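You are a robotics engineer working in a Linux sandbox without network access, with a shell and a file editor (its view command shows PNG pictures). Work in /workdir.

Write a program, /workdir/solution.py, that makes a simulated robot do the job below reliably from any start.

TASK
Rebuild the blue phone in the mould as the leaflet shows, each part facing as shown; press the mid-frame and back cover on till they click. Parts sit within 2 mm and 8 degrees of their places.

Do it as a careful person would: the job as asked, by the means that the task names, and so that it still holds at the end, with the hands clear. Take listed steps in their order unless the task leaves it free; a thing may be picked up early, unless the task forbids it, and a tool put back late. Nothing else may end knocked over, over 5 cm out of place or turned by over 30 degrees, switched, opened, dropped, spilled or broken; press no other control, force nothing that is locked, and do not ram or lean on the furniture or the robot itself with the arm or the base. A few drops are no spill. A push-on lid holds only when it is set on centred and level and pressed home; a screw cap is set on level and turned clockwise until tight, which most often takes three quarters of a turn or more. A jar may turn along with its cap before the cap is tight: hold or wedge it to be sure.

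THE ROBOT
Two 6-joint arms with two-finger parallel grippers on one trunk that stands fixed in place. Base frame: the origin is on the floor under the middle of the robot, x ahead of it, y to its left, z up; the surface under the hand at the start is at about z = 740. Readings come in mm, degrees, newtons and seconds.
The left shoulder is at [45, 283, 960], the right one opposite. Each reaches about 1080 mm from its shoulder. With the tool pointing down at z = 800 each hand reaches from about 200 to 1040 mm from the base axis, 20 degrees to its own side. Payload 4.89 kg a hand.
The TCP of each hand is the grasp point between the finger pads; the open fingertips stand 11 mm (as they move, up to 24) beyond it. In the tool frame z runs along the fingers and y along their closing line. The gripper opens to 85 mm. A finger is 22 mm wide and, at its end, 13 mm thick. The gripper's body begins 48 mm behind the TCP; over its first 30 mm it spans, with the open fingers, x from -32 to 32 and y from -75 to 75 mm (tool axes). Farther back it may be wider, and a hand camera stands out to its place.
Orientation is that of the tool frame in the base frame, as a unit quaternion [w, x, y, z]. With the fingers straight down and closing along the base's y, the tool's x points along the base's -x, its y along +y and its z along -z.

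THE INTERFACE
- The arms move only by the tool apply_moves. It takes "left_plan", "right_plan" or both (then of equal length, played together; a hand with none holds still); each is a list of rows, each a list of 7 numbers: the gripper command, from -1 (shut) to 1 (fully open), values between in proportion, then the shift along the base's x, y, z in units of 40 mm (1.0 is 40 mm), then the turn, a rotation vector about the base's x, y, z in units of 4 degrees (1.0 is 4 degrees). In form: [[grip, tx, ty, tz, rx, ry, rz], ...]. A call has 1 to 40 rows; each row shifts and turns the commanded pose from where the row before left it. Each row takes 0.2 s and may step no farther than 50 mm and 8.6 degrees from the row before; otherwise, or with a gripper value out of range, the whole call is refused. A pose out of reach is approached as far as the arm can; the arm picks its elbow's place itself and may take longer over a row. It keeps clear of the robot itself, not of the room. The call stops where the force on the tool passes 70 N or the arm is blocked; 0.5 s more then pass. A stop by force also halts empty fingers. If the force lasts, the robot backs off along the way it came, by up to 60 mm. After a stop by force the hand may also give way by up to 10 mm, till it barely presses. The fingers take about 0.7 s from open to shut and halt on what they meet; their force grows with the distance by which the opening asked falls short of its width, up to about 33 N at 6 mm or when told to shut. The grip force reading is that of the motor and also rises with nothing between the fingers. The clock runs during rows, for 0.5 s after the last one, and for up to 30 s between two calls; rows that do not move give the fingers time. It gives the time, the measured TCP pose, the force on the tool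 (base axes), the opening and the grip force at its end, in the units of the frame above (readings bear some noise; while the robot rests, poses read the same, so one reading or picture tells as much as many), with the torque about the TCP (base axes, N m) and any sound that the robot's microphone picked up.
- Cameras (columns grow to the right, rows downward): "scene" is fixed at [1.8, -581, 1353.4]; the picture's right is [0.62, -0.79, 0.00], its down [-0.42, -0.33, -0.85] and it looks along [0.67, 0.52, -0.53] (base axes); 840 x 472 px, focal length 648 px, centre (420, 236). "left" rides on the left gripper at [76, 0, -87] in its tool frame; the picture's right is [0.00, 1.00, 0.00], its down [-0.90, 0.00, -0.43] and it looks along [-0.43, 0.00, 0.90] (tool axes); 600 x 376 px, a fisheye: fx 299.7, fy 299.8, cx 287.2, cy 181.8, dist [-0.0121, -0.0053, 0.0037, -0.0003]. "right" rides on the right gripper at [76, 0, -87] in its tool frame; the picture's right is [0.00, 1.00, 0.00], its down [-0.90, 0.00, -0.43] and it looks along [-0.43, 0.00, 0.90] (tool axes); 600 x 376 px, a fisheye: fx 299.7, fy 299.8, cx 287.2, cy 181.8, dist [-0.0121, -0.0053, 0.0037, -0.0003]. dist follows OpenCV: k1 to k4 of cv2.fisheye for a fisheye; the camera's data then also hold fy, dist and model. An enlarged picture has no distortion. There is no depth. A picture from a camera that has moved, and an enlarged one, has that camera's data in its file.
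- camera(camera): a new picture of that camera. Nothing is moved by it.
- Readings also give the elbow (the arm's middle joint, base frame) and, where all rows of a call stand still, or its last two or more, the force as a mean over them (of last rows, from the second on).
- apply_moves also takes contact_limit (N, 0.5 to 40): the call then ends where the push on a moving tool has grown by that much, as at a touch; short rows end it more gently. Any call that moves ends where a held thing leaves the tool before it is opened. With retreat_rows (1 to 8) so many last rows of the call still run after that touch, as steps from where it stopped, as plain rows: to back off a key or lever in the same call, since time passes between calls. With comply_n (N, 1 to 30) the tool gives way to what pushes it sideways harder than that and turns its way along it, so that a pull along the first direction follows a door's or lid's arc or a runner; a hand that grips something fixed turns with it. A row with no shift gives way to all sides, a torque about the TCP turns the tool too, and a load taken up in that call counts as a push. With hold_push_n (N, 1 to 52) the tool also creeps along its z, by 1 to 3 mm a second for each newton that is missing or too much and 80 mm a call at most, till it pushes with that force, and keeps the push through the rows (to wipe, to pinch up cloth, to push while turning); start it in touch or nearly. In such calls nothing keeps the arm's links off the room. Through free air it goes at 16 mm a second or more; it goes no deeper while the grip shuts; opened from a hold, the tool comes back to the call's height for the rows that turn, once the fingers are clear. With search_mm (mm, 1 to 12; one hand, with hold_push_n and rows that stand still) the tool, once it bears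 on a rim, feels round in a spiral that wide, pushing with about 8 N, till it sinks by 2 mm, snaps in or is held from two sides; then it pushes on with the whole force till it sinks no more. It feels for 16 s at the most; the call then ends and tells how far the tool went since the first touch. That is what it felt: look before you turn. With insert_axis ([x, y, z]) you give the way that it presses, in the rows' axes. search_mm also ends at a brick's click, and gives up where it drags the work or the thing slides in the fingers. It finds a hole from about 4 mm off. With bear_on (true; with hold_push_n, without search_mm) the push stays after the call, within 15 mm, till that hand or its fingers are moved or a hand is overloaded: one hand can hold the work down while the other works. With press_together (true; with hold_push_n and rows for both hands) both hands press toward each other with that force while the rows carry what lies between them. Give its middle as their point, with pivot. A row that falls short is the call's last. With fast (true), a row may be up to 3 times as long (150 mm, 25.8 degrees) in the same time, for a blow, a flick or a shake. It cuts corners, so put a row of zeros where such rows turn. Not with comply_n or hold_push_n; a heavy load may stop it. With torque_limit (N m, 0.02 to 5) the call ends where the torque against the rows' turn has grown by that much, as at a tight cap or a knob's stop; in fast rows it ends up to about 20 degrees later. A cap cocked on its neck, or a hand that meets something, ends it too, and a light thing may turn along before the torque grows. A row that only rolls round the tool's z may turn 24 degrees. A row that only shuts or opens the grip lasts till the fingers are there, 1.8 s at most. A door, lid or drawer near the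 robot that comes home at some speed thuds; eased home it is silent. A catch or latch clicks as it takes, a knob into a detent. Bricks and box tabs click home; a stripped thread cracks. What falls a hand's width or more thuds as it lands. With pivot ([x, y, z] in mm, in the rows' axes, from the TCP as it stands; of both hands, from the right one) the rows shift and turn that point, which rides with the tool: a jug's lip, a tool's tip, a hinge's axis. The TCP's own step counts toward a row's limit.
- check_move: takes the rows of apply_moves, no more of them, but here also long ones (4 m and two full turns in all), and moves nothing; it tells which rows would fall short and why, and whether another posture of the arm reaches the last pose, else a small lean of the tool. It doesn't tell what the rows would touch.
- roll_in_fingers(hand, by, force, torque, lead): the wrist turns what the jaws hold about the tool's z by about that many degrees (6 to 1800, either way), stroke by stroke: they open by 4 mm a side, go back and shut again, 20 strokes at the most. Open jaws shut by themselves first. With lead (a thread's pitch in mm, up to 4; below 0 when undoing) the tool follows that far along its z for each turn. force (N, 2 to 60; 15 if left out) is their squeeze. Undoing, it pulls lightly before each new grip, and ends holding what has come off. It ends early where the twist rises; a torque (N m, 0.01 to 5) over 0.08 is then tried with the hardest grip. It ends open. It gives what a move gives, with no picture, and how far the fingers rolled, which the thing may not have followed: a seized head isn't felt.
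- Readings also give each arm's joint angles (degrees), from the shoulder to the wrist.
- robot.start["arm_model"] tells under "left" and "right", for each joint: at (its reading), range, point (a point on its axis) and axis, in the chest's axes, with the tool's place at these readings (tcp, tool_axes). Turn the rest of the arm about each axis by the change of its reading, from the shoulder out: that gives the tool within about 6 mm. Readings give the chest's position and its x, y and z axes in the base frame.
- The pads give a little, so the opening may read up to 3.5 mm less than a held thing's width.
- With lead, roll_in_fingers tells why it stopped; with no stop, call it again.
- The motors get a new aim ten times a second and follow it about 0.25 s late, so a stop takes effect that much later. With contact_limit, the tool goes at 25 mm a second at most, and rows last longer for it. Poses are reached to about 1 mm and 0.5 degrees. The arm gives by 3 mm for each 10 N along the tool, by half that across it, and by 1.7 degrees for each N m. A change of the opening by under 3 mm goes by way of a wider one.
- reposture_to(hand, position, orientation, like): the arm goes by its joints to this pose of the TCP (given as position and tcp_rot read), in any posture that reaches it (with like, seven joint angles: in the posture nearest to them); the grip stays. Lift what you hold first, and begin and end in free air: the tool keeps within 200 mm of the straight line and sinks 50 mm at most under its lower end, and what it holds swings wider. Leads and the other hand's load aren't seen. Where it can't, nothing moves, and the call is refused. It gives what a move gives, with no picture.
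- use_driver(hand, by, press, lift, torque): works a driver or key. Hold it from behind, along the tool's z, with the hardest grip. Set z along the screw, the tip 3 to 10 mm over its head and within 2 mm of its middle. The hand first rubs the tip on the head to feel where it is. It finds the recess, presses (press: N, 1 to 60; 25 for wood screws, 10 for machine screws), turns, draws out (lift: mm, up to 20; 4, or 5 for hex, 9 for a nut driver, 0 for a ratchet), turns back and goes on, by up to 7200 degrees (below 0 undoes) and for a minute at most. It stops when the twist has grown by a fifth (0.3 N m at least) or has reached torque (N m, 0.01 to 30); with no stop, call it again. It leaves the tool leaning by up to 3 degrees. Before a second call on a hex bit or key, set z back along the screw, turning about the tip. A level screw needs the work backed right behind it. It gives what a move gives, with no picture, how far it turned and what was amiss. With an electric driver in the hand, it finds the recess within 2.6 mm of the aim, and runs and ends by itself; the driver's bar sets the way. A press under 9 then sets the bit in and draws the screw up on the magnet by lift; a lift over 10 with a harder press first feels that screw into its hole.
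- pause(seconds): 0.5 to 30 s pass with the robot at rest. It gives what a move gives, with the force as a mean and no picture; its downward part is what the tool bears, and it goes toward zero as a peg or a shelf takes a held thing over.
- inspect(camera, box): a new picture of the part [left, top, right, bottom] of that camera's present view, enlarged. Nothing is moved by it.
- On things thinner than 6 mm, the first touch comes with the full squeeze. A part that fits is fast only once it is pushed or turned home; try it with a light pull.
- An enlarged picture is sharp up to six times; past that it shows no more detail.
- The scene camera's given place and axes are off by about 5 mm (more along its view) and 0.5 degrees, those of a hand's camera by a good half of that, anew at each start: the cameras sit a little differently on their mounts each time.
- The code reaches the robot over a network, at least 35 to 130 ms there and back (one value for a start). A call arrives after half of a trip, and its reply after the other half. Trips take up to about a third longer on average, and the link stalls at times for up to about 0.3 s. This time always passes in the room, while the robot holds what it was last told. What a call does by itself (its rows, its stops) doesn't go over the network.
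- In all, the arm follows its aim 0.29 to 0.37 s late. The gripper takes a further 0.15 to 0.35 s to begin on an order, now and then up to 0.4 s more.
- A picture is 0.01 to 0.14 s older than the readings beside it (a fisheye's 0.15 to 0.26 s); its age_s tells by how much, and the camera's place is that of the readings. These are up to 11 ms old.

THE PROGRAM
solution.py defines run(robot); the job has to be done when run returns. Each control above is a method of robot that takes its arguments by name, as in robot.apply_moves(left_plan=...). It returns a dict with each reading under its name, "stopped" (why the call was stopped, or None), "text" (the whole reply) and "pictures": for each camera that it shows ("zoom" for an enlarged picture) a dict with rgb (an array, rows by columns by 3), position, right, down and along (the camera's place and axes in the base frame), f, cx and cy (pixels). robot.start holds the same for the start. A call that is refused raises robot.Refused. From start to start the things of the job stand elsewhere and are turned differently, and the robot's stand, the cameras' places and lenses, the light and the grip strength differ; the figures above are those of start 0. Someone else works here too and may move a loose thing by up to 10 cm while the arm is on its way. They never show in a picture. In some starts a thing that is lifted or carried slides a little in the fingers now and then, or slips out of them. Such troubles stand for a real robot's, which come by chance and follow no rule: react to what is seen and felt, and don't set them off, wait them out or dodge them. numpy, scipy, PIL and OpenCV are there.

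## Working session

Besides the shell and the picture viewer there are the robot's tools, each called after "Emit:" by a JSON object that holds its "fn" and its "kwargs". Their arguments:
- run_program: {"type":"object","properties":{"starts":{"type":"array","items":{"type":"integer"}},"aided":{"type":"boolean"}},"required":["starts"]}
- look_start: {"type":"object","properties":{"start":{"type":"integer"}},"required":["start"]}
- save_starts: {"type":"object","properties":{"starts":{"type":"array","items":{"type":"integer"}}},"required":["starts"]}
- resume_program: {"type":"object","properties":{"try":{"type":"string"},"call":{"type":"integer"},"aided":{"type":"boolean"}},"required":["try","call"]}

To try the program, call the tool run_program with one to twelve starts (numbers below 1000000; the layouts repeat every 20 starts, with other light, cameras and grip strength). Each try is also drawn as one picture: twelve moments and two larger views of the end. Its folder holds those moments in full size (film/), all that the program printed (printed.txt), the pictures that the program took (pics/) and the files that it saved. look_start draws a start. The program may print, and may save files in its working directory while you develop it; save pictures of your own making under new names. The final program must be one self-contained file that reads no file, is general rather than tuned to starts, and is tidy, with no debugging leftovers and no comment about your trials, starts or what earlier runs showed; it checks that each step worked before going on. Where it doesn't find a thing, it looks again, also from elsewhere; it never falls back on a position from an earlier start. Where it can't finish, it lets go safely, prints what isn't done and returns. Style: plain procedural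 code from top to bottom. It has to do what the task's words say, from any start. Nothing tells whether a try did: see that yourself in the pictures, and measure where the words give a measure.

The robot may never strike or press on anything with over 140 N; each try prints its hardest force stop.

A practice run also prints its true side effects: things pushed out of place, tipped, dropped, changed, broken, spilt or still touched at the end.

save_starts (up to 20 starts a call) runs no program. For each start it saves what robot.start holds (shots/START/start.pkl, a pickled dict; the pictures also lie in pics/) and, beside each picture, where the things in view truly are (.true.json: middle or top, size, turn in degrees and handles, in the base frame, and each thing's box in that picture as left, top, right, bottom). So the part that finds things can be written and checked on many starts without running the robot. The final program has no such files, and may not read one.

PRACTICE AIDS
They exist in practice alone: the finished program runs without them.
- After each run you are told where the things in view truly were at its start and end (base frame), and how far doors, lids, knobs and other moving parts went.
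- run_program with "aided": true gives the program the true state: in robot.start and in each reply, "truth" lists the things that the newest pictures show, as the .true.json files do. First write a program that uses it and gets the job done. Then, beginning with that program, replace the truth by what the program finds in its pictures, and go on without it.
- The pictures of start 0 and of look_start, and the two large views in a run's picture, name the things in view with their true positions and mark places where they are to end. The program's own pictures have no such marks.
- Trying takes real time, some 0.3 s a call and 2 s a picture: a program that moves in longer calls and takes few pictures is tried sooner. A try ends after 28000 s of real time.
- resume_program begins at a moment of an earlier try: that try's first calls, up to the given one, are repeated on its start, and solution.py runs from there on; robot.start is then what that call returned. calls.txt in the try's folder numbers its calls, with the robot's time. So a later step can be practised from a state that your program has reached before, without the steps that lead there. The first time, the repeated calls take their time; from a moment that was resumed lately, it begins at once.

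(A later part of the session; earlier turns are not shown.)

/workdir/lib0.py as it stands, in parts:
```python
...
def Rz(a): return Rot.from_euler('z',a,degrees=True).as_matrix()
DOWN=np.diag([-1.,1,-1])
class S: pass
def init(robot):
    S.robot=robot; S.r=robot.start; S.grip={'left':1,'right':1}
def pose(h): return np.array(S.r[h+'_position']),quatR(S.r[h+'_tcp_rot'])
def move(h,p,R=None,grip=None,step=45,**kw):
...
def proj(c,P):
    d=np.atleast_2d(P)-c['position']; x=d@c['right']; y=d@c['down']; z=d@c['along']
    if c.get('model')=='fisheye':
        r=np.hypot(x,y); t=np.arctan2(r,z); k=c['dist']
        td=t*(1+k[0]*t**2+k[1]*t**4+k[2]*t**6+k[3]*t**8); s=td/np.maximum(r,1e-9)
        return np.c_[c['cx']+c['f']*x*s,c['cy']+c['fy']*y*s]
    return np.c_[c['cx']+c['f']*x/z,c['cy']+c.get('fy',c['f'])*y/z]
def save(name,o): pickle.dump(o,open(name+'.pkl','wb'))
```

```bash
cd /workdir; ls -R runs; cat runs/002_start0/calls.txt; cut -c1-1800 runs/002_start0/printed.txt | head -80
```

```text
runs:
002_start0

runs/002_start0:
calls.txt
film
film.png
pics
printed.txt
solution.py

runs/002_start0/film:
00_0s.png
01_0s.png
02_0s.png
03_0s.png
04_0s.png
05_0s.png
06_3s.png
07_3s.png
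08_3s.png
09_3s.png
10_3s.png
11_3s.png

runs/002_start0/pics:
000_left.json
000_left.png
000_right.json
000_right.png
000_scene.json
000_scene.png
001_zoom.json
001_zoom.png
003_left.json
003_left.png
004_zoom.json
004_zoom.png
005_zoom.json
005_zoom.png
006_zoom.json
006_zoom.png
007_zoom.json
007_zoom.png
008_zoom.json
008_zoom.png
009_zoom.json
009_zoom.png
1 0.1 s inspect
2 2.0 s apply_moves
3 2.2 s camera
4 2.3 s inspect
5 2.5 s inspect
6 2.6 s inspect
7 2.8 s inspect
8 2.9 s inspect
9 3.0 s inspect
dict_keys(['stopped', 'text', 'clock', 'left_position', 'left_tcp_rot', 'left_wrist_force', 'left_torque', 'left_opening', 'left_finger_force', 'left_joint angles', 'left_elbow', 'right_position', 'right_tcp_rot', 'right_wrist_force', 'right_torque', 'right_opening', 'right_finger_force', 'right_joint angles', 'right_elbow', 'chest position', 'chest axes', 'truth', 'pictures', 'arm_model'])
[{'name': 'pocketed screen frame', 'centre': [700.0, 294.0, 745.0], 'size': [56.0, 118.0, 5.0], 'yaw': 162.0, 'tilt': 2, 'foot_top_z': [740.0, 749.0]}, {'name': 'blue logic board', 'centre': [532.0, -53.0, 748.0], 'size': [50.0, 26.0, 4.0], 'yaw': 0.0, 'tilt': 32, 'foot_top_z': [740.0, 757.0]}, {'name': 'headphone jack module', 'centre': [468.0, -280.0, 742.0], 'size': [9.0, 13.0, 4.0], 'yaw': 58.0, 'tilt': 0, 'foot_top_z': [740.0, 744.0]}, {'name': 'silver earpiece module', 'centre': [591.0, 70.0, 742.0], 'size': [15.0, 9.0, 4.0], 'yaw': 90.0, 'tilt': 0, 'foot_top_z': [740.0, 744.0]}, {'name': 'square rear camera', 'centre': [682.0, -152.0, 746.0], 'size': [12.0, 12.0, 5.0], 'yaw': 133.0, 'tilt': 0, 'foot_top_z': [743.0, 748.0]}, {'name': 'black and white loudspeaker', 'centre': [445.0, -71.0, 742.0], 'size': [15.0, 16.0, 4.0], 'yaw': 173.0, 'tilt': 0, 'foot_top_z': [740.0, 744.0]},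 {'name': 'green port board', 'centre': [437.0, 14.0, 742.0], 'size': [21.0, 16.0, 4.0], 'yaw': 116.0, 'tilt': 0, 'foot_top_z': [740.0, 744.0]}, {'name': 'round vibration motor', 'centre': [519.0, 56.0, 742.0], 'size': [10.0, 10.0, 4.0], 'yaw': 88.0, 'tilt': 0, 'foot_top_z': [740.0, 743.0]}, {'name': 'yellow-banded battery', 'centre': [611.0, -62.0, 749.0], 'size': [44.0, 50.0, 4.0], 'yaw': -117.0, 'tilt': 8, 'foot_top_z': [743.0, 756.0]}, {'name': 'small mid-frame', 'centre': [579.0, 273.0, 749.0], 'size': [56.0, 118.0, 6.0], 'yaw': -157.0, 'tilt': 9, 'foot_top_z': [740.0, 758.0]}, {'name': 'blue back cover', 'centre': [698.0, 85.0, 750.0], 'size': [60.0, 122.0, 8.0], 'yaw': -158.0, 'tilt': 7, 'foot_top_z': [740.0, 761.0]}, {'name': 'orange narrow plug', 'centre': [527.0, 418.0, 743.0], 'size': [12.0, 7.0, 38.0], 'yaw': -90.0, 'tilt': 90, 'foot_top_z': [740.0, 747.0]}, {'name': 'label', 'ce
{'left': {'at': [6.08, 7.54, 0.0, 104.97, 112.53, 89.98, 6.12], 'range': [[-170.0, 170.0], [-95.0, 112.0], [0.0, 0.0], [2.0, 164.0], [-66.0, 273.0], [-170.0, 170.0], [-175.0, 175.0]], 'point': [[60.0, 420.0, 0.0], [45.4, 282.8, 0.0], [45.4, 282.8, 0.0], [114.7, 407.1, 421.3], [474.8, 368.8, 271.3], [461.4, 242.5, 271.3], [560.8, 231.9, 171.3]], 'axis': [[0.0, 0.0, -1.0], [0.1059, 0.9944, 0.0], [0.0, 0.0, 0.0], [0.1059, 0.9944, 0.0], [-0.1059, -0.9944, 0.0], [0.9944, -0.1059, 0.0004], [-0.0003, 0.0003, 1.0]], 'slides': [False, False, False, False, False, False, False], 'tcp': [560.9, 231.8, 29.3], 'tool_axes': [[-1.0, -0.0006, -0.0003], [-0.0006, 1.0, -0.0003], [0.0003, -0.0003, -1.0]]}, 'right': {'at': [-6.94, 11.26, 0.0, 86.04, 97.4, 90.16, -6.99], 'range': [[-170.0, 170.0], [-95.0, 112.0], [0.0, 0.0], [2.0, 164.0], [-66.0, 273.0], [-170.0, 170.0], [-175.0, 175.0]], 'point': [[60.0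, -420.0, 0.0], [76.7, -283.0, 0.0], [76.7, -283.0, 0.0], [143.3, -423.1, 416.8], [529.2, -470.1, 367.0], [544.6, -344.0, 367.0], [644.0, -356.4, 267.1]], 'axis': [[0.0, 0.0, 1.0], [0.1209, 0.9927, 0.0], [0.0, 0.0, 0.0], [0.1209, 0.9927, 0.0], [-0.1209, -0.9927, 0.0], [-0.9927, 0.1209, -0.0016], [0.0013, -0.003, -1.0]], 'slides': [False, False, False, False, False, False, False], 'tcp': [644.1, -356.8, 125.1], 'tool_axes': [[-1.0, -0.0009, -0.0013], [-0.0009, 1.0, -0.003], [0.0013, -0.003, -1.0]]}}
1.89 times; it has an f, cx and cy of its own
{'position': array([   1.8, -581. , 1353.4]), 'right': array([ 0.616 , -0.7877,  0.    ]), 'down': array([-0.4199, -0.3283, -0.8461]), 'along': array([ 0.6665,  0.5212, -0.533 ]), 'f': 1224.2, 'cx': 278.4, 'cy': 370.0, 'age_s': 0.14, 'rgb': (472, 840, 3)}
clock: 2.0
left_position: [639.7, 18.6, 999.1]
left_tcp_rot: [0.214, -0.003, 0.977, 0.003]
left_wrist_force: [0.2, -0.8, -0.7]
left_torque: [0.03, -0.03, 0.0]
left_opening: 85.5
left_finger_force: 0.1
left_joint angles: [27.6, 22.9, 0.0, 93.0, 137.9, 101.4, 25.7]
left_elbow: [203.3, 334.6, 1351.8]
right_position: [643.8, -357.0, 1084.9]
right_tcp_rot: [0.001, -0.001, 1.0, -0.001]
right_wrist_force: [0.7, -0.3, -0.8]
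right_torque: [-0.03, 0.01, 0.02]
right_opening: 85.3
right_finger_force: 0.1
right_joint angles: [-6.9, 11.3, 0.0, 86.0, 97.4, 90.2, -7.0]
right_elbow: [142.1, -422.3, 1376.0]
left joints allow a turn about the tool's z of: [200.0, -150.0]
chest position: [0.1, -0.5, 959.5]
chest axes: [[1.0, -0.0001, 0.0001], [0.0001, 1.0, -0.0001], [-0.0001, 0.0001, 1.0]]
dict_keys([])
taken
[{'name': 'pocketed screen frame', 'centre': [700.0, 294.0, 745.0], 'size': [56.0, 118.0, 5.0], 'yaw': 162.0, 'tilt': 2, 'foot_top_z': [740.0, 749.0]}, {'name': 'blue logic board', 'centre': [532.0, -53.0, 748.0], 'size': [50.0, 26.0, 4.0], 'yaw': 0.0, 'tilt': 32, 'foot_top_z': [740.0, 757.0]}, {'name': 'headphone jack module', 'centre': [468.0, -280.0, 742.0], 'size': [9.0, 13.0, 4.0], 'yaw': 58.0, 'tilt': 0, 'foot_top_z': [740.0, 744.0]}, {'name': 'silver earpiece module', 'centre': [591.0, 70.0, 742.0], 'size': [15.0, 9.0, 4.0], 'yaw': 90.0, 'tilt': 0, 'foot_top_z': [740.0, 744.0]}, {'name': 'square rear camera', 'centre': [682.0, -152.0, 746.0], 'size': [12.0, 12.0, 5.0], 'yaw': 133.0, 'tilt': 0, 'foot_top_z': [743.0, 748.0]}, {'name': 'black and white loudspeaker', 'centre': [445.0, -71.0, 742.0], 'size': [15.0, 16.0, 4.0], 'yaw': 173.0, 'tilt': 0, 'foot_top_z': [740.0, 744.0]}, {'name': 'green port board', 'centre': [437.0, 14.0, 742.0], 'size': [21.0, 16.0, 4.0], 'yaw': 116.0, 'tilt': 0, 'foot_top_z': [740.0, 744.0]}, {'name': 'round vibration motor', 'centre': [519.0, 56.0, 742.0], 'size': [10.0, 10.0, 4.0], 'yaw': 88.0, 'tilt': 0, 'foot_top_z': [740.0, 743.0]}, {'name': 'yellow-banded battery', 'centre': [611.0, -62.0, 749.0], 'size': [44.0, 50.0, 4.0], 'yaw': -117.0, 'tilt': 8, 'foot_top_z': [743.0, 756.0]}, {'name': 'small mid-frame', 'centre': [579.0, 273.0, 749.0], 'size': [56.0, 118.0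, 6.0], 'yaw': -157.0, 'tilt': 9, 'foot_top_z': [740.0, 758.0]}, {'name': 'blue back cover', 'centre': [698.0, 85.0, 750.0], 'size': [60.0, 122.0, 8.0], 'yaw': -158.0, 'tilt': 7, 'foot_top_z': [740.0, 761.0]}, {'name': 'leaflet', 'centre': [886.0, -17.0, 873.0], 'size': [420.0, 193.0, 265.0], 'yaw': -94.0, 'tilt': 0, 'foot_top_z': [740.0, 1005.0]}, {'name': 'label', 'centre': 
{'position': array([ 533.6,   19.8, 1045. ]), 'right': array([-5.2e-03,  1.0e+00,  6.0e-04]), 'down': array([0.6394, 0.0028, 0.7688]), 'along': array([ 0.7688,  0.0043, -0.6394]), 'f': 1157.8, 'cx': 627.8, 'cy': 705.3, 'age_s': 0.215, 'rgb': (600, 600, 3)}
{'position': array([ 533.7,   19.7, 1045. ]), 'right': array([-5.e-03,  1.e+00,  5.e-04]), 'down': array([0.6393, 0.0028, 0.7688]), 'along': array([ 0.7688,  0.0041, -0.6393]), 'f': 1261.0, 'cx': 630.2, 'cy': 308.2, 'age_s': 0.212, 'rgb': (600, 600, 3)}
{'position': array([ 534.1,   18.6, 1045. ]), 'right': array([-5.e-03,  1.e+00, -5.e-04]), 'down': array([0.6391, 0.0036, 0.7692]), 'along': array([ 0.7692,  0.0036, -0.6391]), 'f': 1245.8, 'cx': 214.6, 'cy': 717.2, 'age_s': 0.219, 'rgb': (600, 600, 3)}
{'position': array([ 534.1,   18.5, 1045. ]), 'right': array([-5.e-03,  1.e+00, -5.e-04]), 'down': array([0.639 , 0.0036, 0.7692]), 'along': array([ 0.7692,  0.0036, -0.639 ]), 'f': 1341.6, 'cx': 215.0, 'cy': 308.5, 'age_s': 0.222, 'rgb': (600, 600, 3)}
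{'position': array([ 534.1,   18.6, 1045. ]), 'right': array([-5.e-03,  1.e+00, -6.e-04]), 'down': array([0.639 , 0.0037, 0.7692]), 'along': array([ 0.7692,  0.0036, -0.639 ]), 'f': 1038.6, 'cx': -150.6, 'cy': 681.0, 'age_s': 0.229, 'rgb': (600, 600, 3)}
{'position': array([ 534.2,   18.6, 1045. ]), 'right': array([-5.e-03,  1.e+00, -5.e-04]), 'down': array([0.639 , 0.0036, 0.7692]), 'along': array([ 0.7692,  0.0036, -0.639 ]), 'f': 1157.8, 'cx': -166.8, 'cy': 307.8, 'age_s': 0.203, 'rgb': (600, 600, 3)}
```

View /workdir/runs/002_start0/film.png

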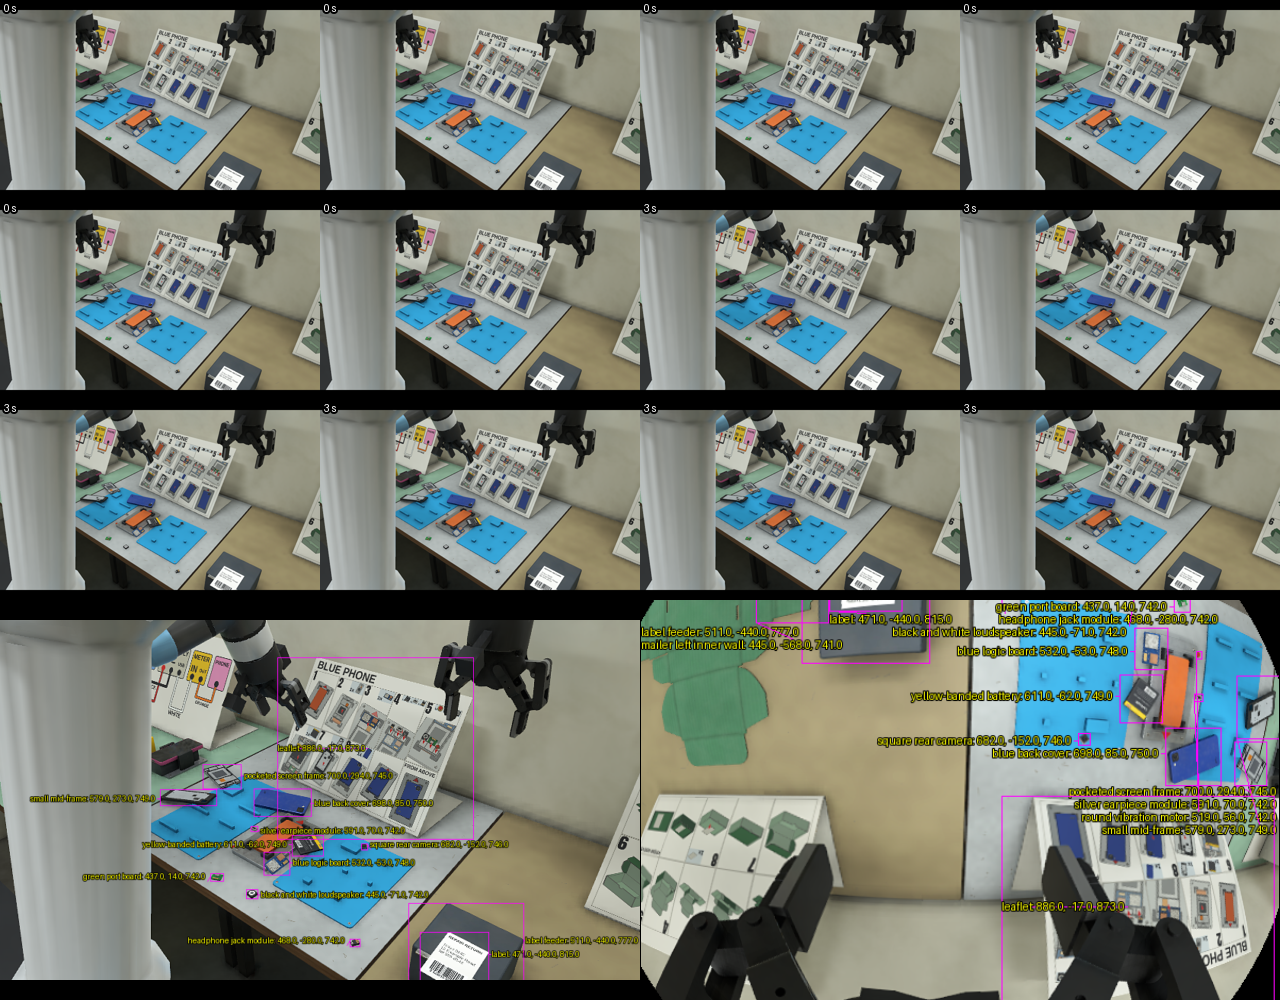

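```bash
cd /workdir; python -c "
import cv2,numpy as np
d='runs/002_start0/pics/'
ims=[cv2.imread(d+f'{i:03d}_zoom.png') for i in range(4,10)]
a=np.vstack([np.hstack(ims[0::2]),np.hstack(ims[1::2])])
cv2.imwrite('v/a.png',a[::-1,::-1])
cv2.imwrite('v/b.png',cv2.resize(cv2.imread(d+'003_left.png')[::-1,::-1],None,fx=2,fy=2))
"
```

```text
(no output)
```

View /workdir/v/a.png

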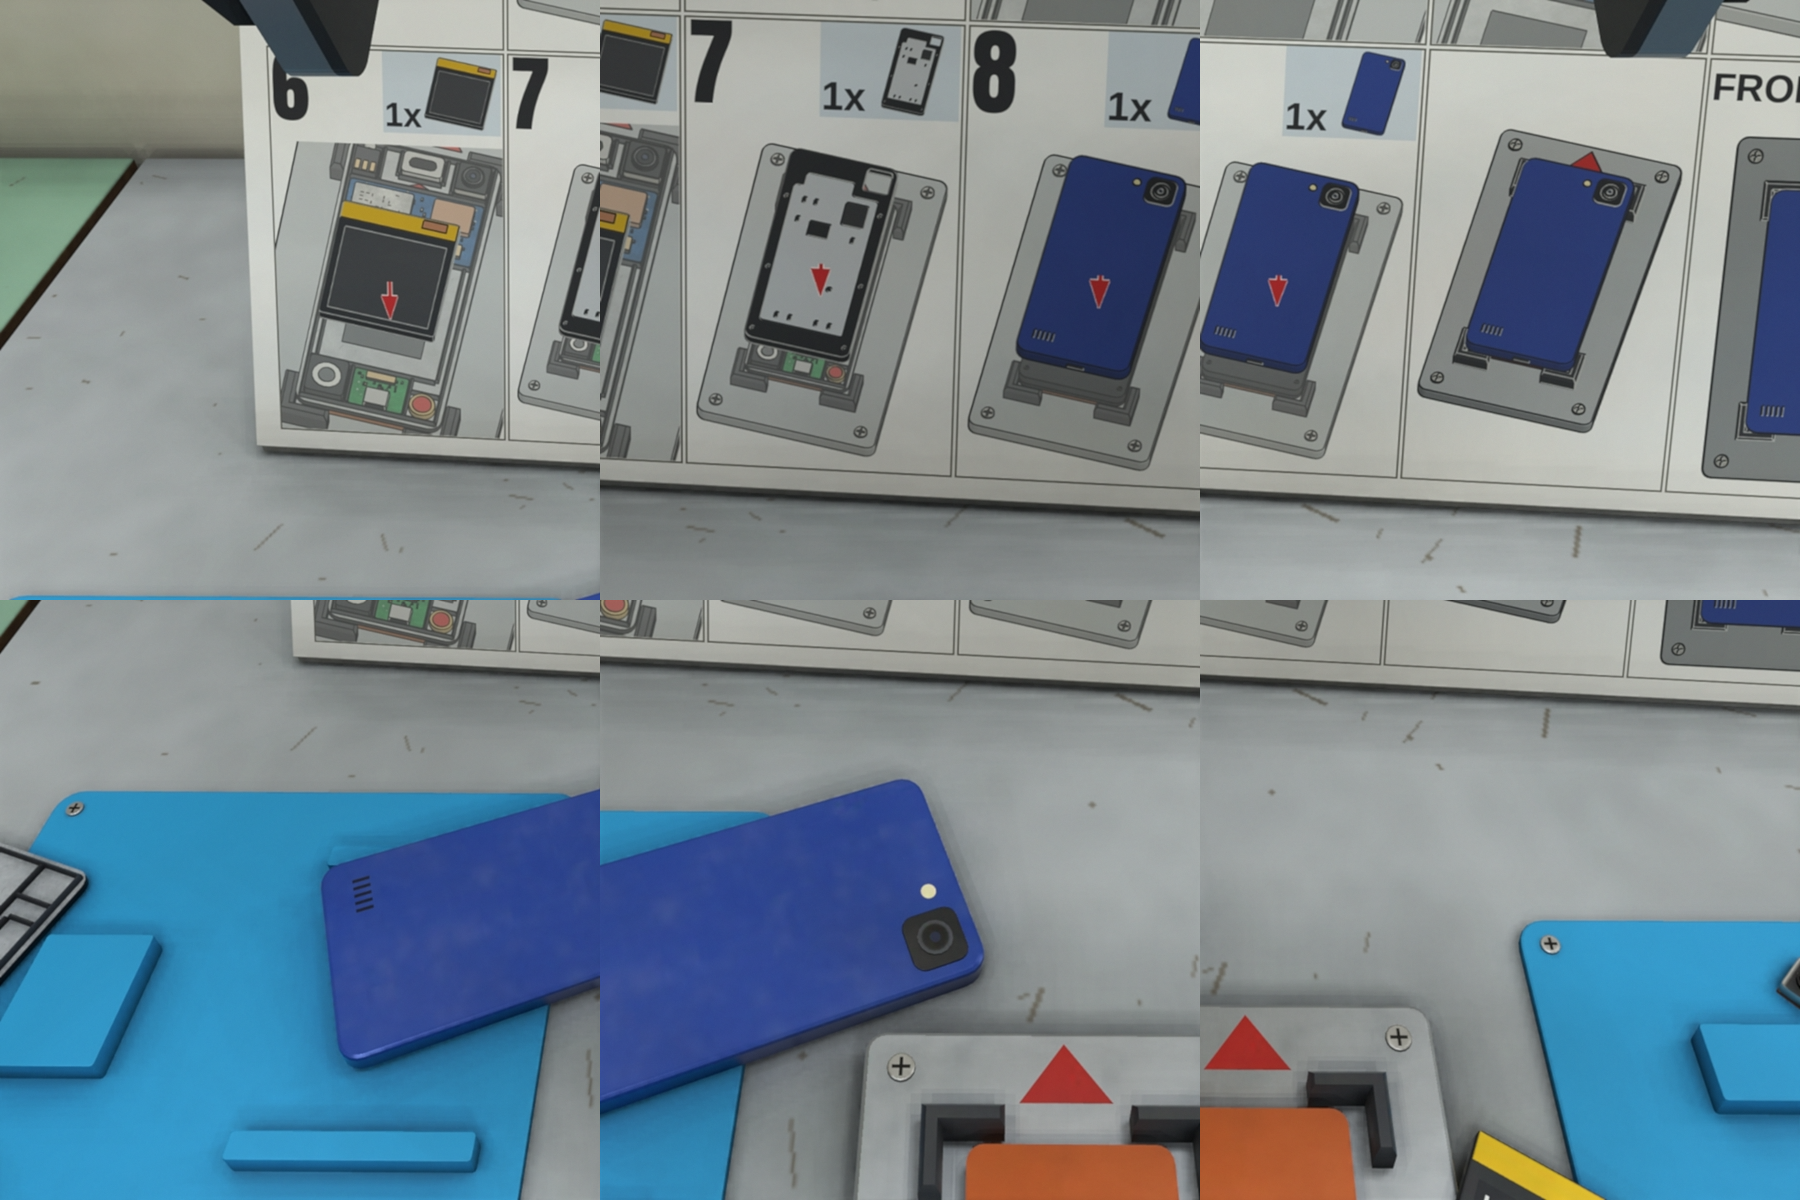

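View /workdir/v/b.png

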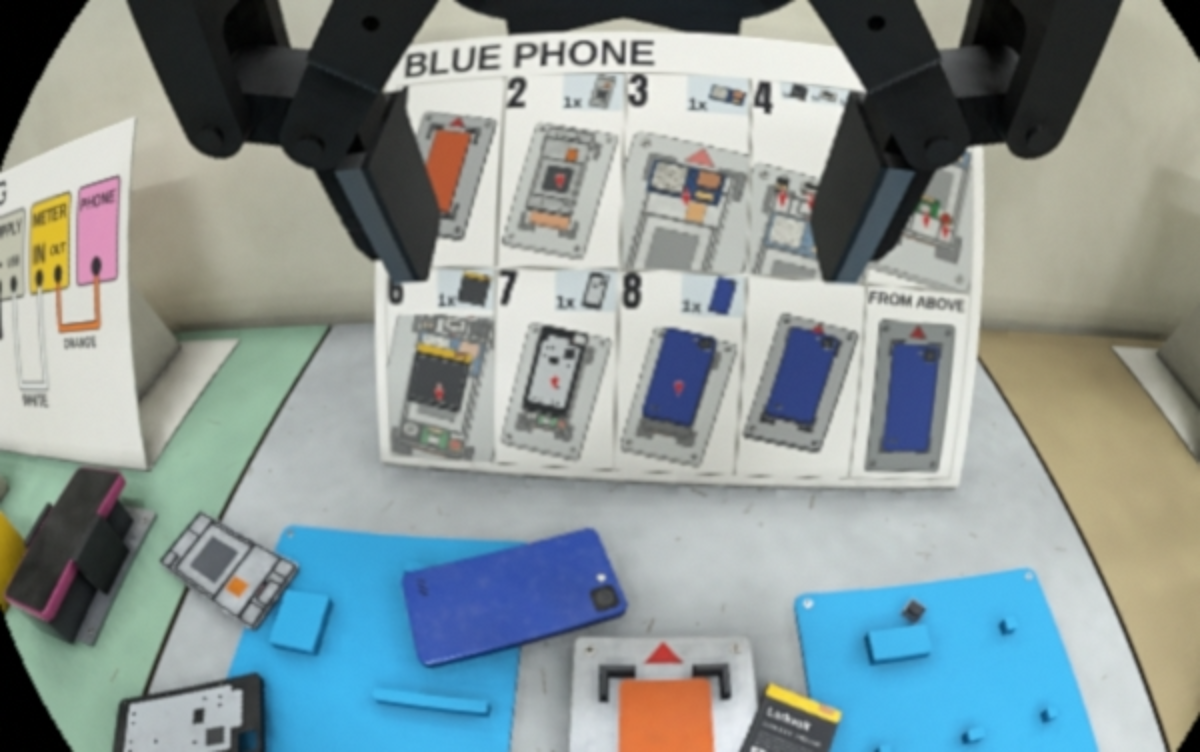

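```bash
cd /workdir; cat lib0.py > solution.py; cat >> solution.py <<'EOF'
def zoom(h,P,half):
    c=S.robot.camera(camera=h)['pictures'][h]
    u,v=proj(c,np.array(P,float))[0]
    r=S.robot.inspect(camera=h,box=[int(u-half),int(v-half),int(u+half),int(v+half)])
    return r
def run(robot):
    init(robot)
    T={t['name']:t for t in robot.start['truth']}
    R=Rot.from_euler('y',-45,degrees=True).as_matrix()@DOWN
    for y in (145,65,-15,-95,-175):
        move('left',[740+0.07*y,y,1010],R); robot.pause(seconds=0.5)
        r=zoom('left',[880+0.07*y,y,925],75); print(r['text'])
    move('left',[600,0,1000],DOWN)
    # camera straight down
    R=Rot.from_euler('y',25.5,degrees=True).as_matrix()@DOWN
    off=R@np.array([76,0,-87.])
    for n,half in [('mould',120),('pocketed screen frame',120),('small mid-frame',120),('blue back cover',120),('yellow-banded battery',60),('blue logic board',60),('silver earpiece module',30),('round vibration motor',30),('green port board',30),('black and white loudspeaker',30),('square rear camera',30),('headphone jack module',30)]:
        P=np.array(T[n]['centre'] if n in T else [560,5,750.])
        hh=230 if n=='mould' else 180
        h='left'
        if n=='square rear camera': move('right',[500,-560,1050])
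        move(h,P+[0,0,hh]-off,R); robot.pause(seconds=0.5)
        r=zoom(h,P,half); print(n,r['text'],r['pictures']['zoom']['f'])
EOF
```

```text
(no output)
```

Emit:
{"fn": "run_program", "kwargs": {"starts": [0], "aided": true}}

```text
start 0: the program ran to its end; ended at 58 s after 70 calls; force stops 0; side effects: none; picture: runs/003_start0/film.png
truly, at the start (base frame, mm): pocketed screen frame middle [700.0, 294.0, 745.0], turned 162.0 degrees; blue logic board middle [532.0, -53.0, 748.0], turned 0.0 degrees; headphone jack module middle [468.0, -280.0, 742.0], turned 58.0 degrees; silver earpiece module middle [591.0, 70.0, 742.0], turned 90.0 degrees; square rear camera middle [682.0, -152.0, 746.0], turned 133.0 degrees; black and white loudspeaker middle [445.0, -71.0, 742.0], turned 173.0 degrees; green port board middle [437.0, 14.0, 742.0], turned 116.0 degrees; round vibration motor middle [519.0, 56.0, 742.0], turned 88.0 degrees; yellow-banded battery middle [611.0, -62.0, 749.0], turned -117.0 degrees; small mid-frame middle [579.0, 273.0, 749.0], turned -157.0 degrees; blue back cover middle [698.0, 85.0, 750.0], turned -158.0 degrees; orange narrow plug middle [527.0, 418.0, 743.0], turned -90.0 degrees; label middle [471.0, -440.0, 815.0], turned -90.0 degrees; label feeder middle [511.0, -440.0, 777.0], turned -90.0 degrees; orange wide plug middle [527.0, 482.0, 744.0], turned -90.0 degrees; orange test lead middle [421.0, 450.0, 742.0]
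truly, at the end (base frame, mm): pocketed screen frame middle [700.0, 294.0, 745.0], turned 162.0 degrees; blue logic board middle [532.0, -53.0, 748.0], turned 0.0 degrees; headphone jack module middle [468.0, -280.0, 742.0], turned 58.0 degrees; silver earpiece module middle [591.0, 70.0, 742.0], turned 90.0 degrees; square rear camera middle [682.0, -152.0, 746.0], turned 133.0 degrees; black and white loudspeaker middle [445.0, -71.0, 742.0], turned 173.0 degrees; green port board middle [437.0, 14.0, 742.0], turned 116.0 degrees; round vibration motor middle [519.0, 56.0, 742.0], turned 88.0 degrees; yellow-banded battery middle [611.0, -62.0, 749.0], turned -117.0 degrees; small mid-frame middle [579.0, 273.0, 749.0], turned -157.0 degrees; blue back cover middle [698.0, 85.0, 750.0], turned -158.0 degrees; label middle [471.0, -440.0, 815.0], turned -90.0 degrees; label feeder middle [511.0, -440.0, 777.0], turned -90.0 degrees; mailer left inner wall middle [445.0, -568.0, 741.0], turned to 0.0 degrees (shut 90.0, open 0.0); mailer left wall top middle [445.0, -600.0, 741.0], turned to 0.0 degrees (shut 90.0, open 0.0); mailer left back ear middle [529.0, -640.0, 741.0], turned to 0.0 degrees (shut 90.0, open 0.0)
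truly, parts that move: mailer left inner wall turns from 90 (shut) to 0 (open) degrees: 0 at the start, 0 to 0 on the way, 0 at the end; mailer left wall top turns from 90 (shut) to 0 (open) degrees: 0 at the start, 0 to 0 on the way, 0 at the end; mailer left back ear turns from 90 (shut) to 0 (open) degrees: 0 at the start, 0 to 0 on the way, 0 at the end
3.82 times; it has an f, cx and cy of its own
3.82 times; it has an f, cx and cy of its own
3.82 times; it has an f, cx and cy of its own
3.82 times; it has an f, cx and cy of its own
3.82 times; it has an f, cx and cy of its own
mould 2.21 times; it has an f, cx and cy of its own 663.2
pocketed screen frame 2.21 times; it has an f, cx and cy of its own 662.2
small mid-frame 2.21 times; it has an f, cx and cy of its own 662.2
blue back cover 2.21 times; it has an f, cx and cy of its own 662.2
yellow-banded battery 4.85 times; it has an f, cx and cy of its own 1453.4
blue logic board 4.85 times; it has an f, cx and cy of its own 1455.0
silver earpiece module 7.47 times; it has an f, cx and cy of its own 2238.2
round vibration motor 7.47 times; it has an f, cx and cy of its own 2238.2
green port board 7.47 times; it has an f, cx and cy of its own 2238.2
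black and white loudspeaker 7.47 times; it has an f, cx and cy of its own 2238.2
square rear camera 7.47 times; it has an f, cx and cy of its own 2238.2
headphone jack module 7.47 times; it has an f, cx and cy of its own 2238.2
```

```bash
cd /workdir; cat > mont.py <<'EOF'
import cv2,numpy as np,sys,glob
def mont(files,out,cols=3,flip=True,size=None,label=True):
    ims=[]
    for f in files:
        i=cv2.imread(f) if isinstance(f,str) else f
        if flip: i=np.ascontiguousarray(i[::-1,::-1])
        if size: i=cv2.resize(i,(size,int(size*i.shape[0]/i.shape[1])),interpolation=cv2.INTER_AREA)
        if label and isinstance(f,str): cv2.putText(i,f.split('/')[-1][:-4],(5,18),0,0.55,(0,255,255),2)
        ims.append(i)
    H=max(i.shape[0] for i in ims); W=max(i.shape[1] for i in ims)
    ims=[np.pad(i,((0,H-i.shape[0]),(0,W-i.shape[1]),(0,0))) for i in ims]
    while len(ims)%cols: ims.append(np.zeros_like(ims[0]))
    cv2.imwrite(out,np.vstack([np.hstack(ims[j:j+cols]) for j in range(0,len(ims),cols)]))
EOF
python -c "
from mont import *
f=sorted(glob.glob('runs/003_start0/pics/*zoom.png'))
mont(f[:5],'v/a.png'); mont(f[5:11],'v/b.png'); mont(f[11:],'v/c.png')
"
```

```text
(no output)
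```

View /workdir/v/a.png

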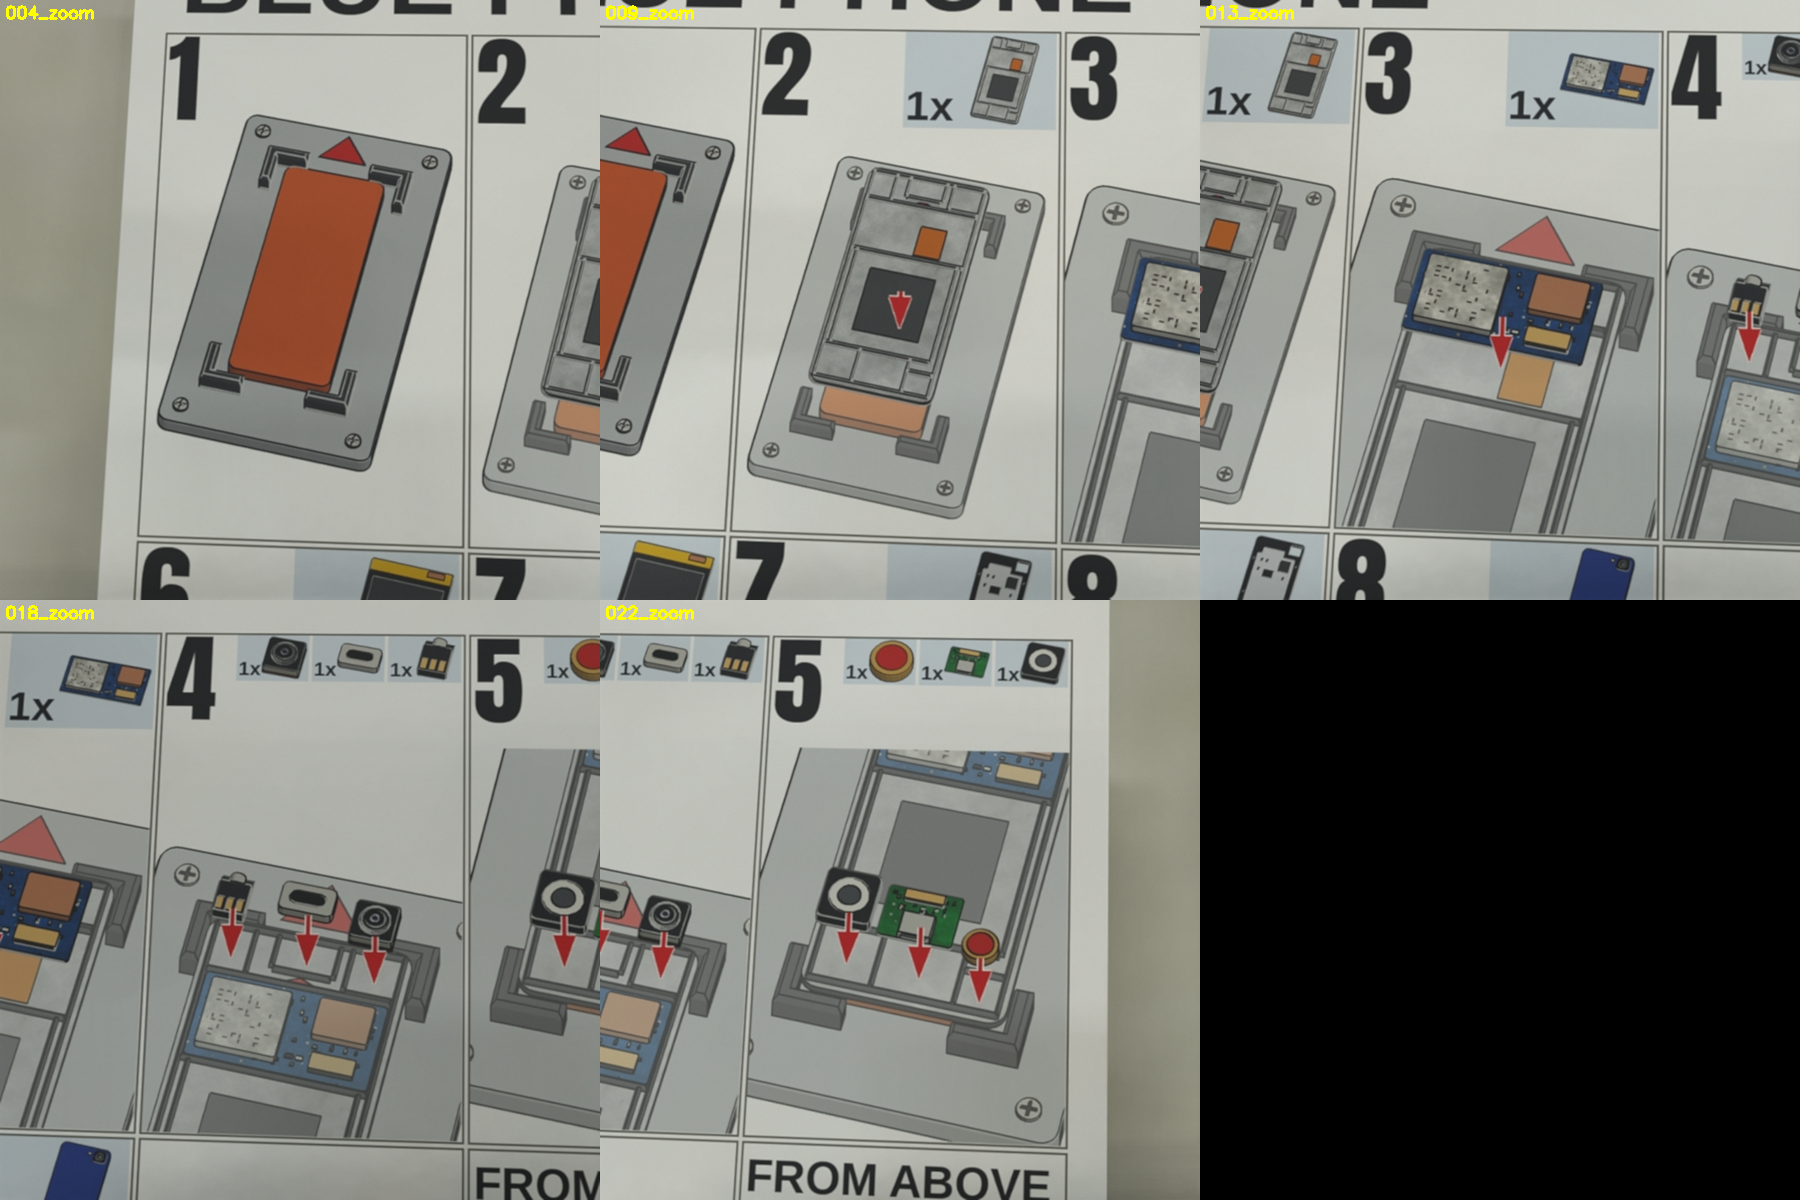

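View /workdir/v/b.png

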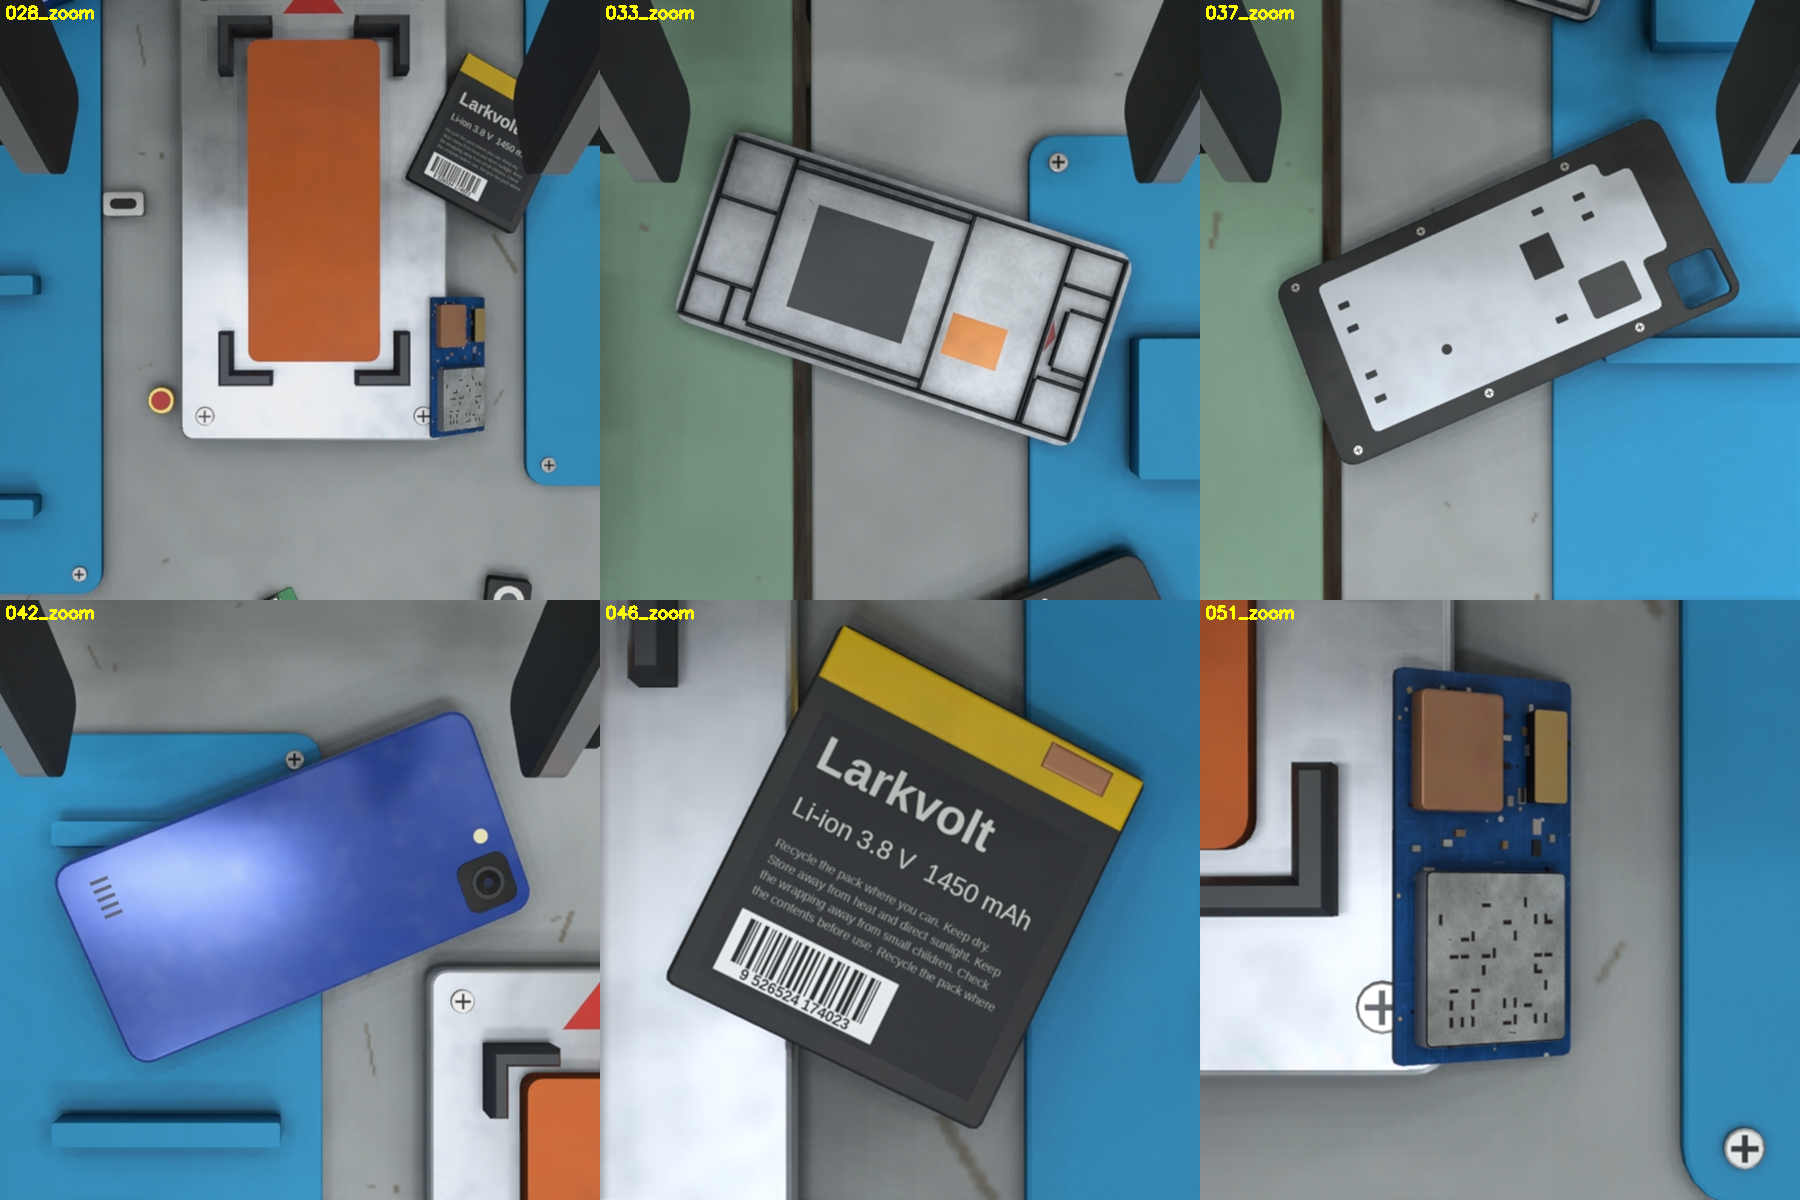

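View /workdir/v/c.png

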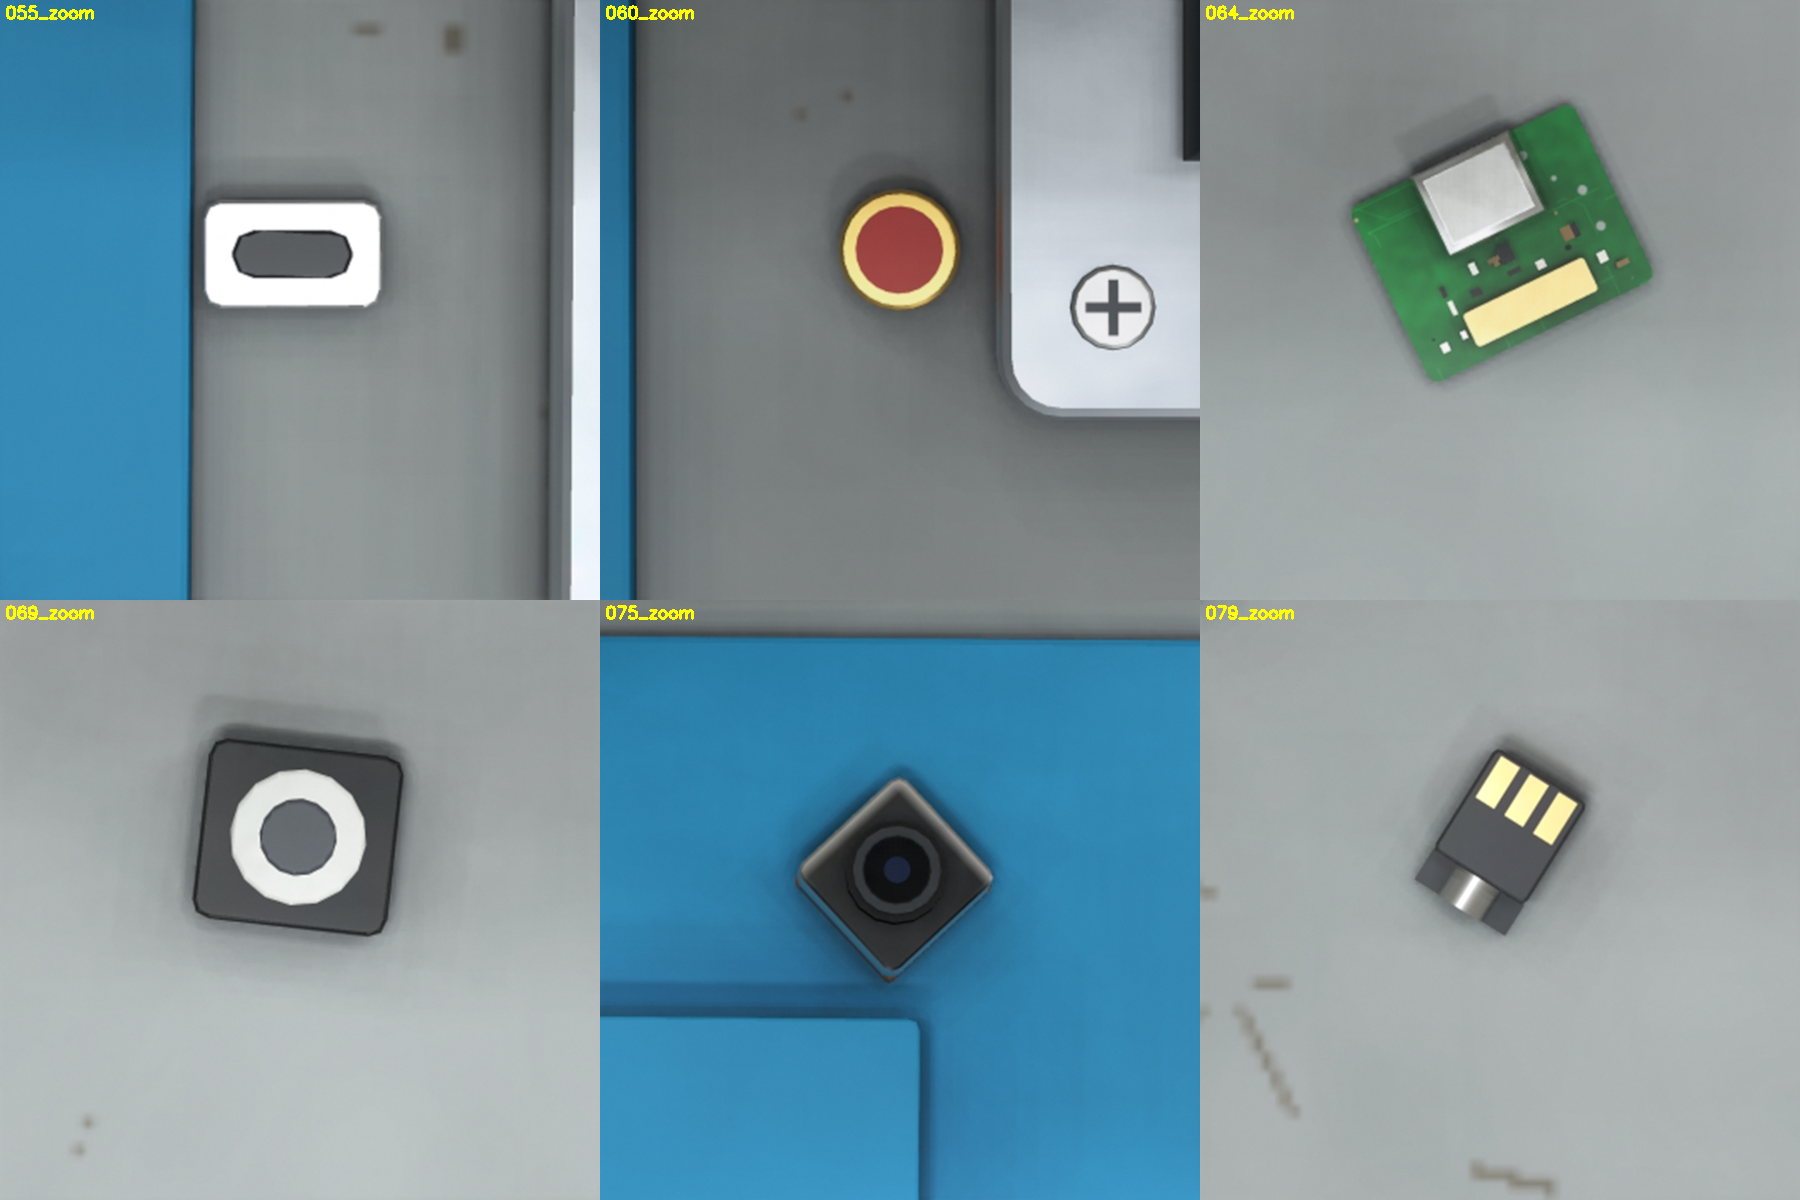

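```bash
cd /workdir; cat >> lib0.py <<'EOF'
CAM_P=np.array([76,0,-87.]); 
_a=np.array([-0.4315,0,0.9021]); _a/=np.linalg.norm(_a); _r=np.array([0,1.,0])
CAM_R=np.c_[_r,np.cross(_a,_r),_a]
def campose(h):
    p,R=pose(h); c=dict(S.robot.start['pictures'][h]); Rc=R@CAM_R
    c.update(position=p+R@CAM_P,right=Rc[:,0],down=Rc[:,1],along=Rc[:,2]); return c
def Ry(a): return Rot.from_euler('y',a,degrees=True).as_matrix()
def Rx(a): return Rot.from_euler('x',a,degrees=True).as_matrix()
LOG=[]
def shot(h,P,half,tag):
    u,v=proj(campose(h),np.array(P,float))[0]
    r=S.robot.inspect(camera=h,box=[int(u-half),int(v-half),int(u+half),int(v+half)])
    S.r=r
    z=dict(r['pictures']['zoom']); z['tag']=tag; z['tcp']=pose(h); z['hand']=h; z['opening']=r[h+'_opening']; z['joints']=r[h+'_joint angles']; z['truth']=r.get('truth')
    LOG.append(z); return z
def view(h,P,dist,yaw,tilt,roll=0):
    "camera looks at P from dist; tilt 25.5 = tool vertical"
    R=Rz(yaw)@Rx(roll)@Ry(25.5-tilt)@DOWN
    move(h,np.array(P)-dist*(R@CAM_R)[:,2]-R@CAM_P,R); S.r=S.robot.pause(seconds=0.6)
EOF
cat lib0.py > solution.py; cat >> solution.py <<'EOF'
import time
def run(robot):
    init(robot); t0=time.time()
    T={t['name']:t for t in robot.start['truth']}
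    move('right',[500,-560,1050])
    h='left'; M=np.array([598,0,755.])
    for yaw in (0,-60,-120,0,60,120,170):
        for tilt,dist in ((0,200),(25,260),(40,190)):
            view(h,M,dist,yaw,tilt); z=shot(h,M,95*200/dist+10,'mould'); print(yaw,tilt,S.r['left_position'],S.r['left_tcp_rot'],z['position'],S.r['left_joint angles'],round(time.time()-t0))
    for i in range(6):
        S.r=robot.pause(seconds=0.5); print(S.r['left_position'],S.r['left_tcp_rot'],S.r['left_wrist_force'])
    save('log',LOG)
EOF
```

```text
(no output)
```

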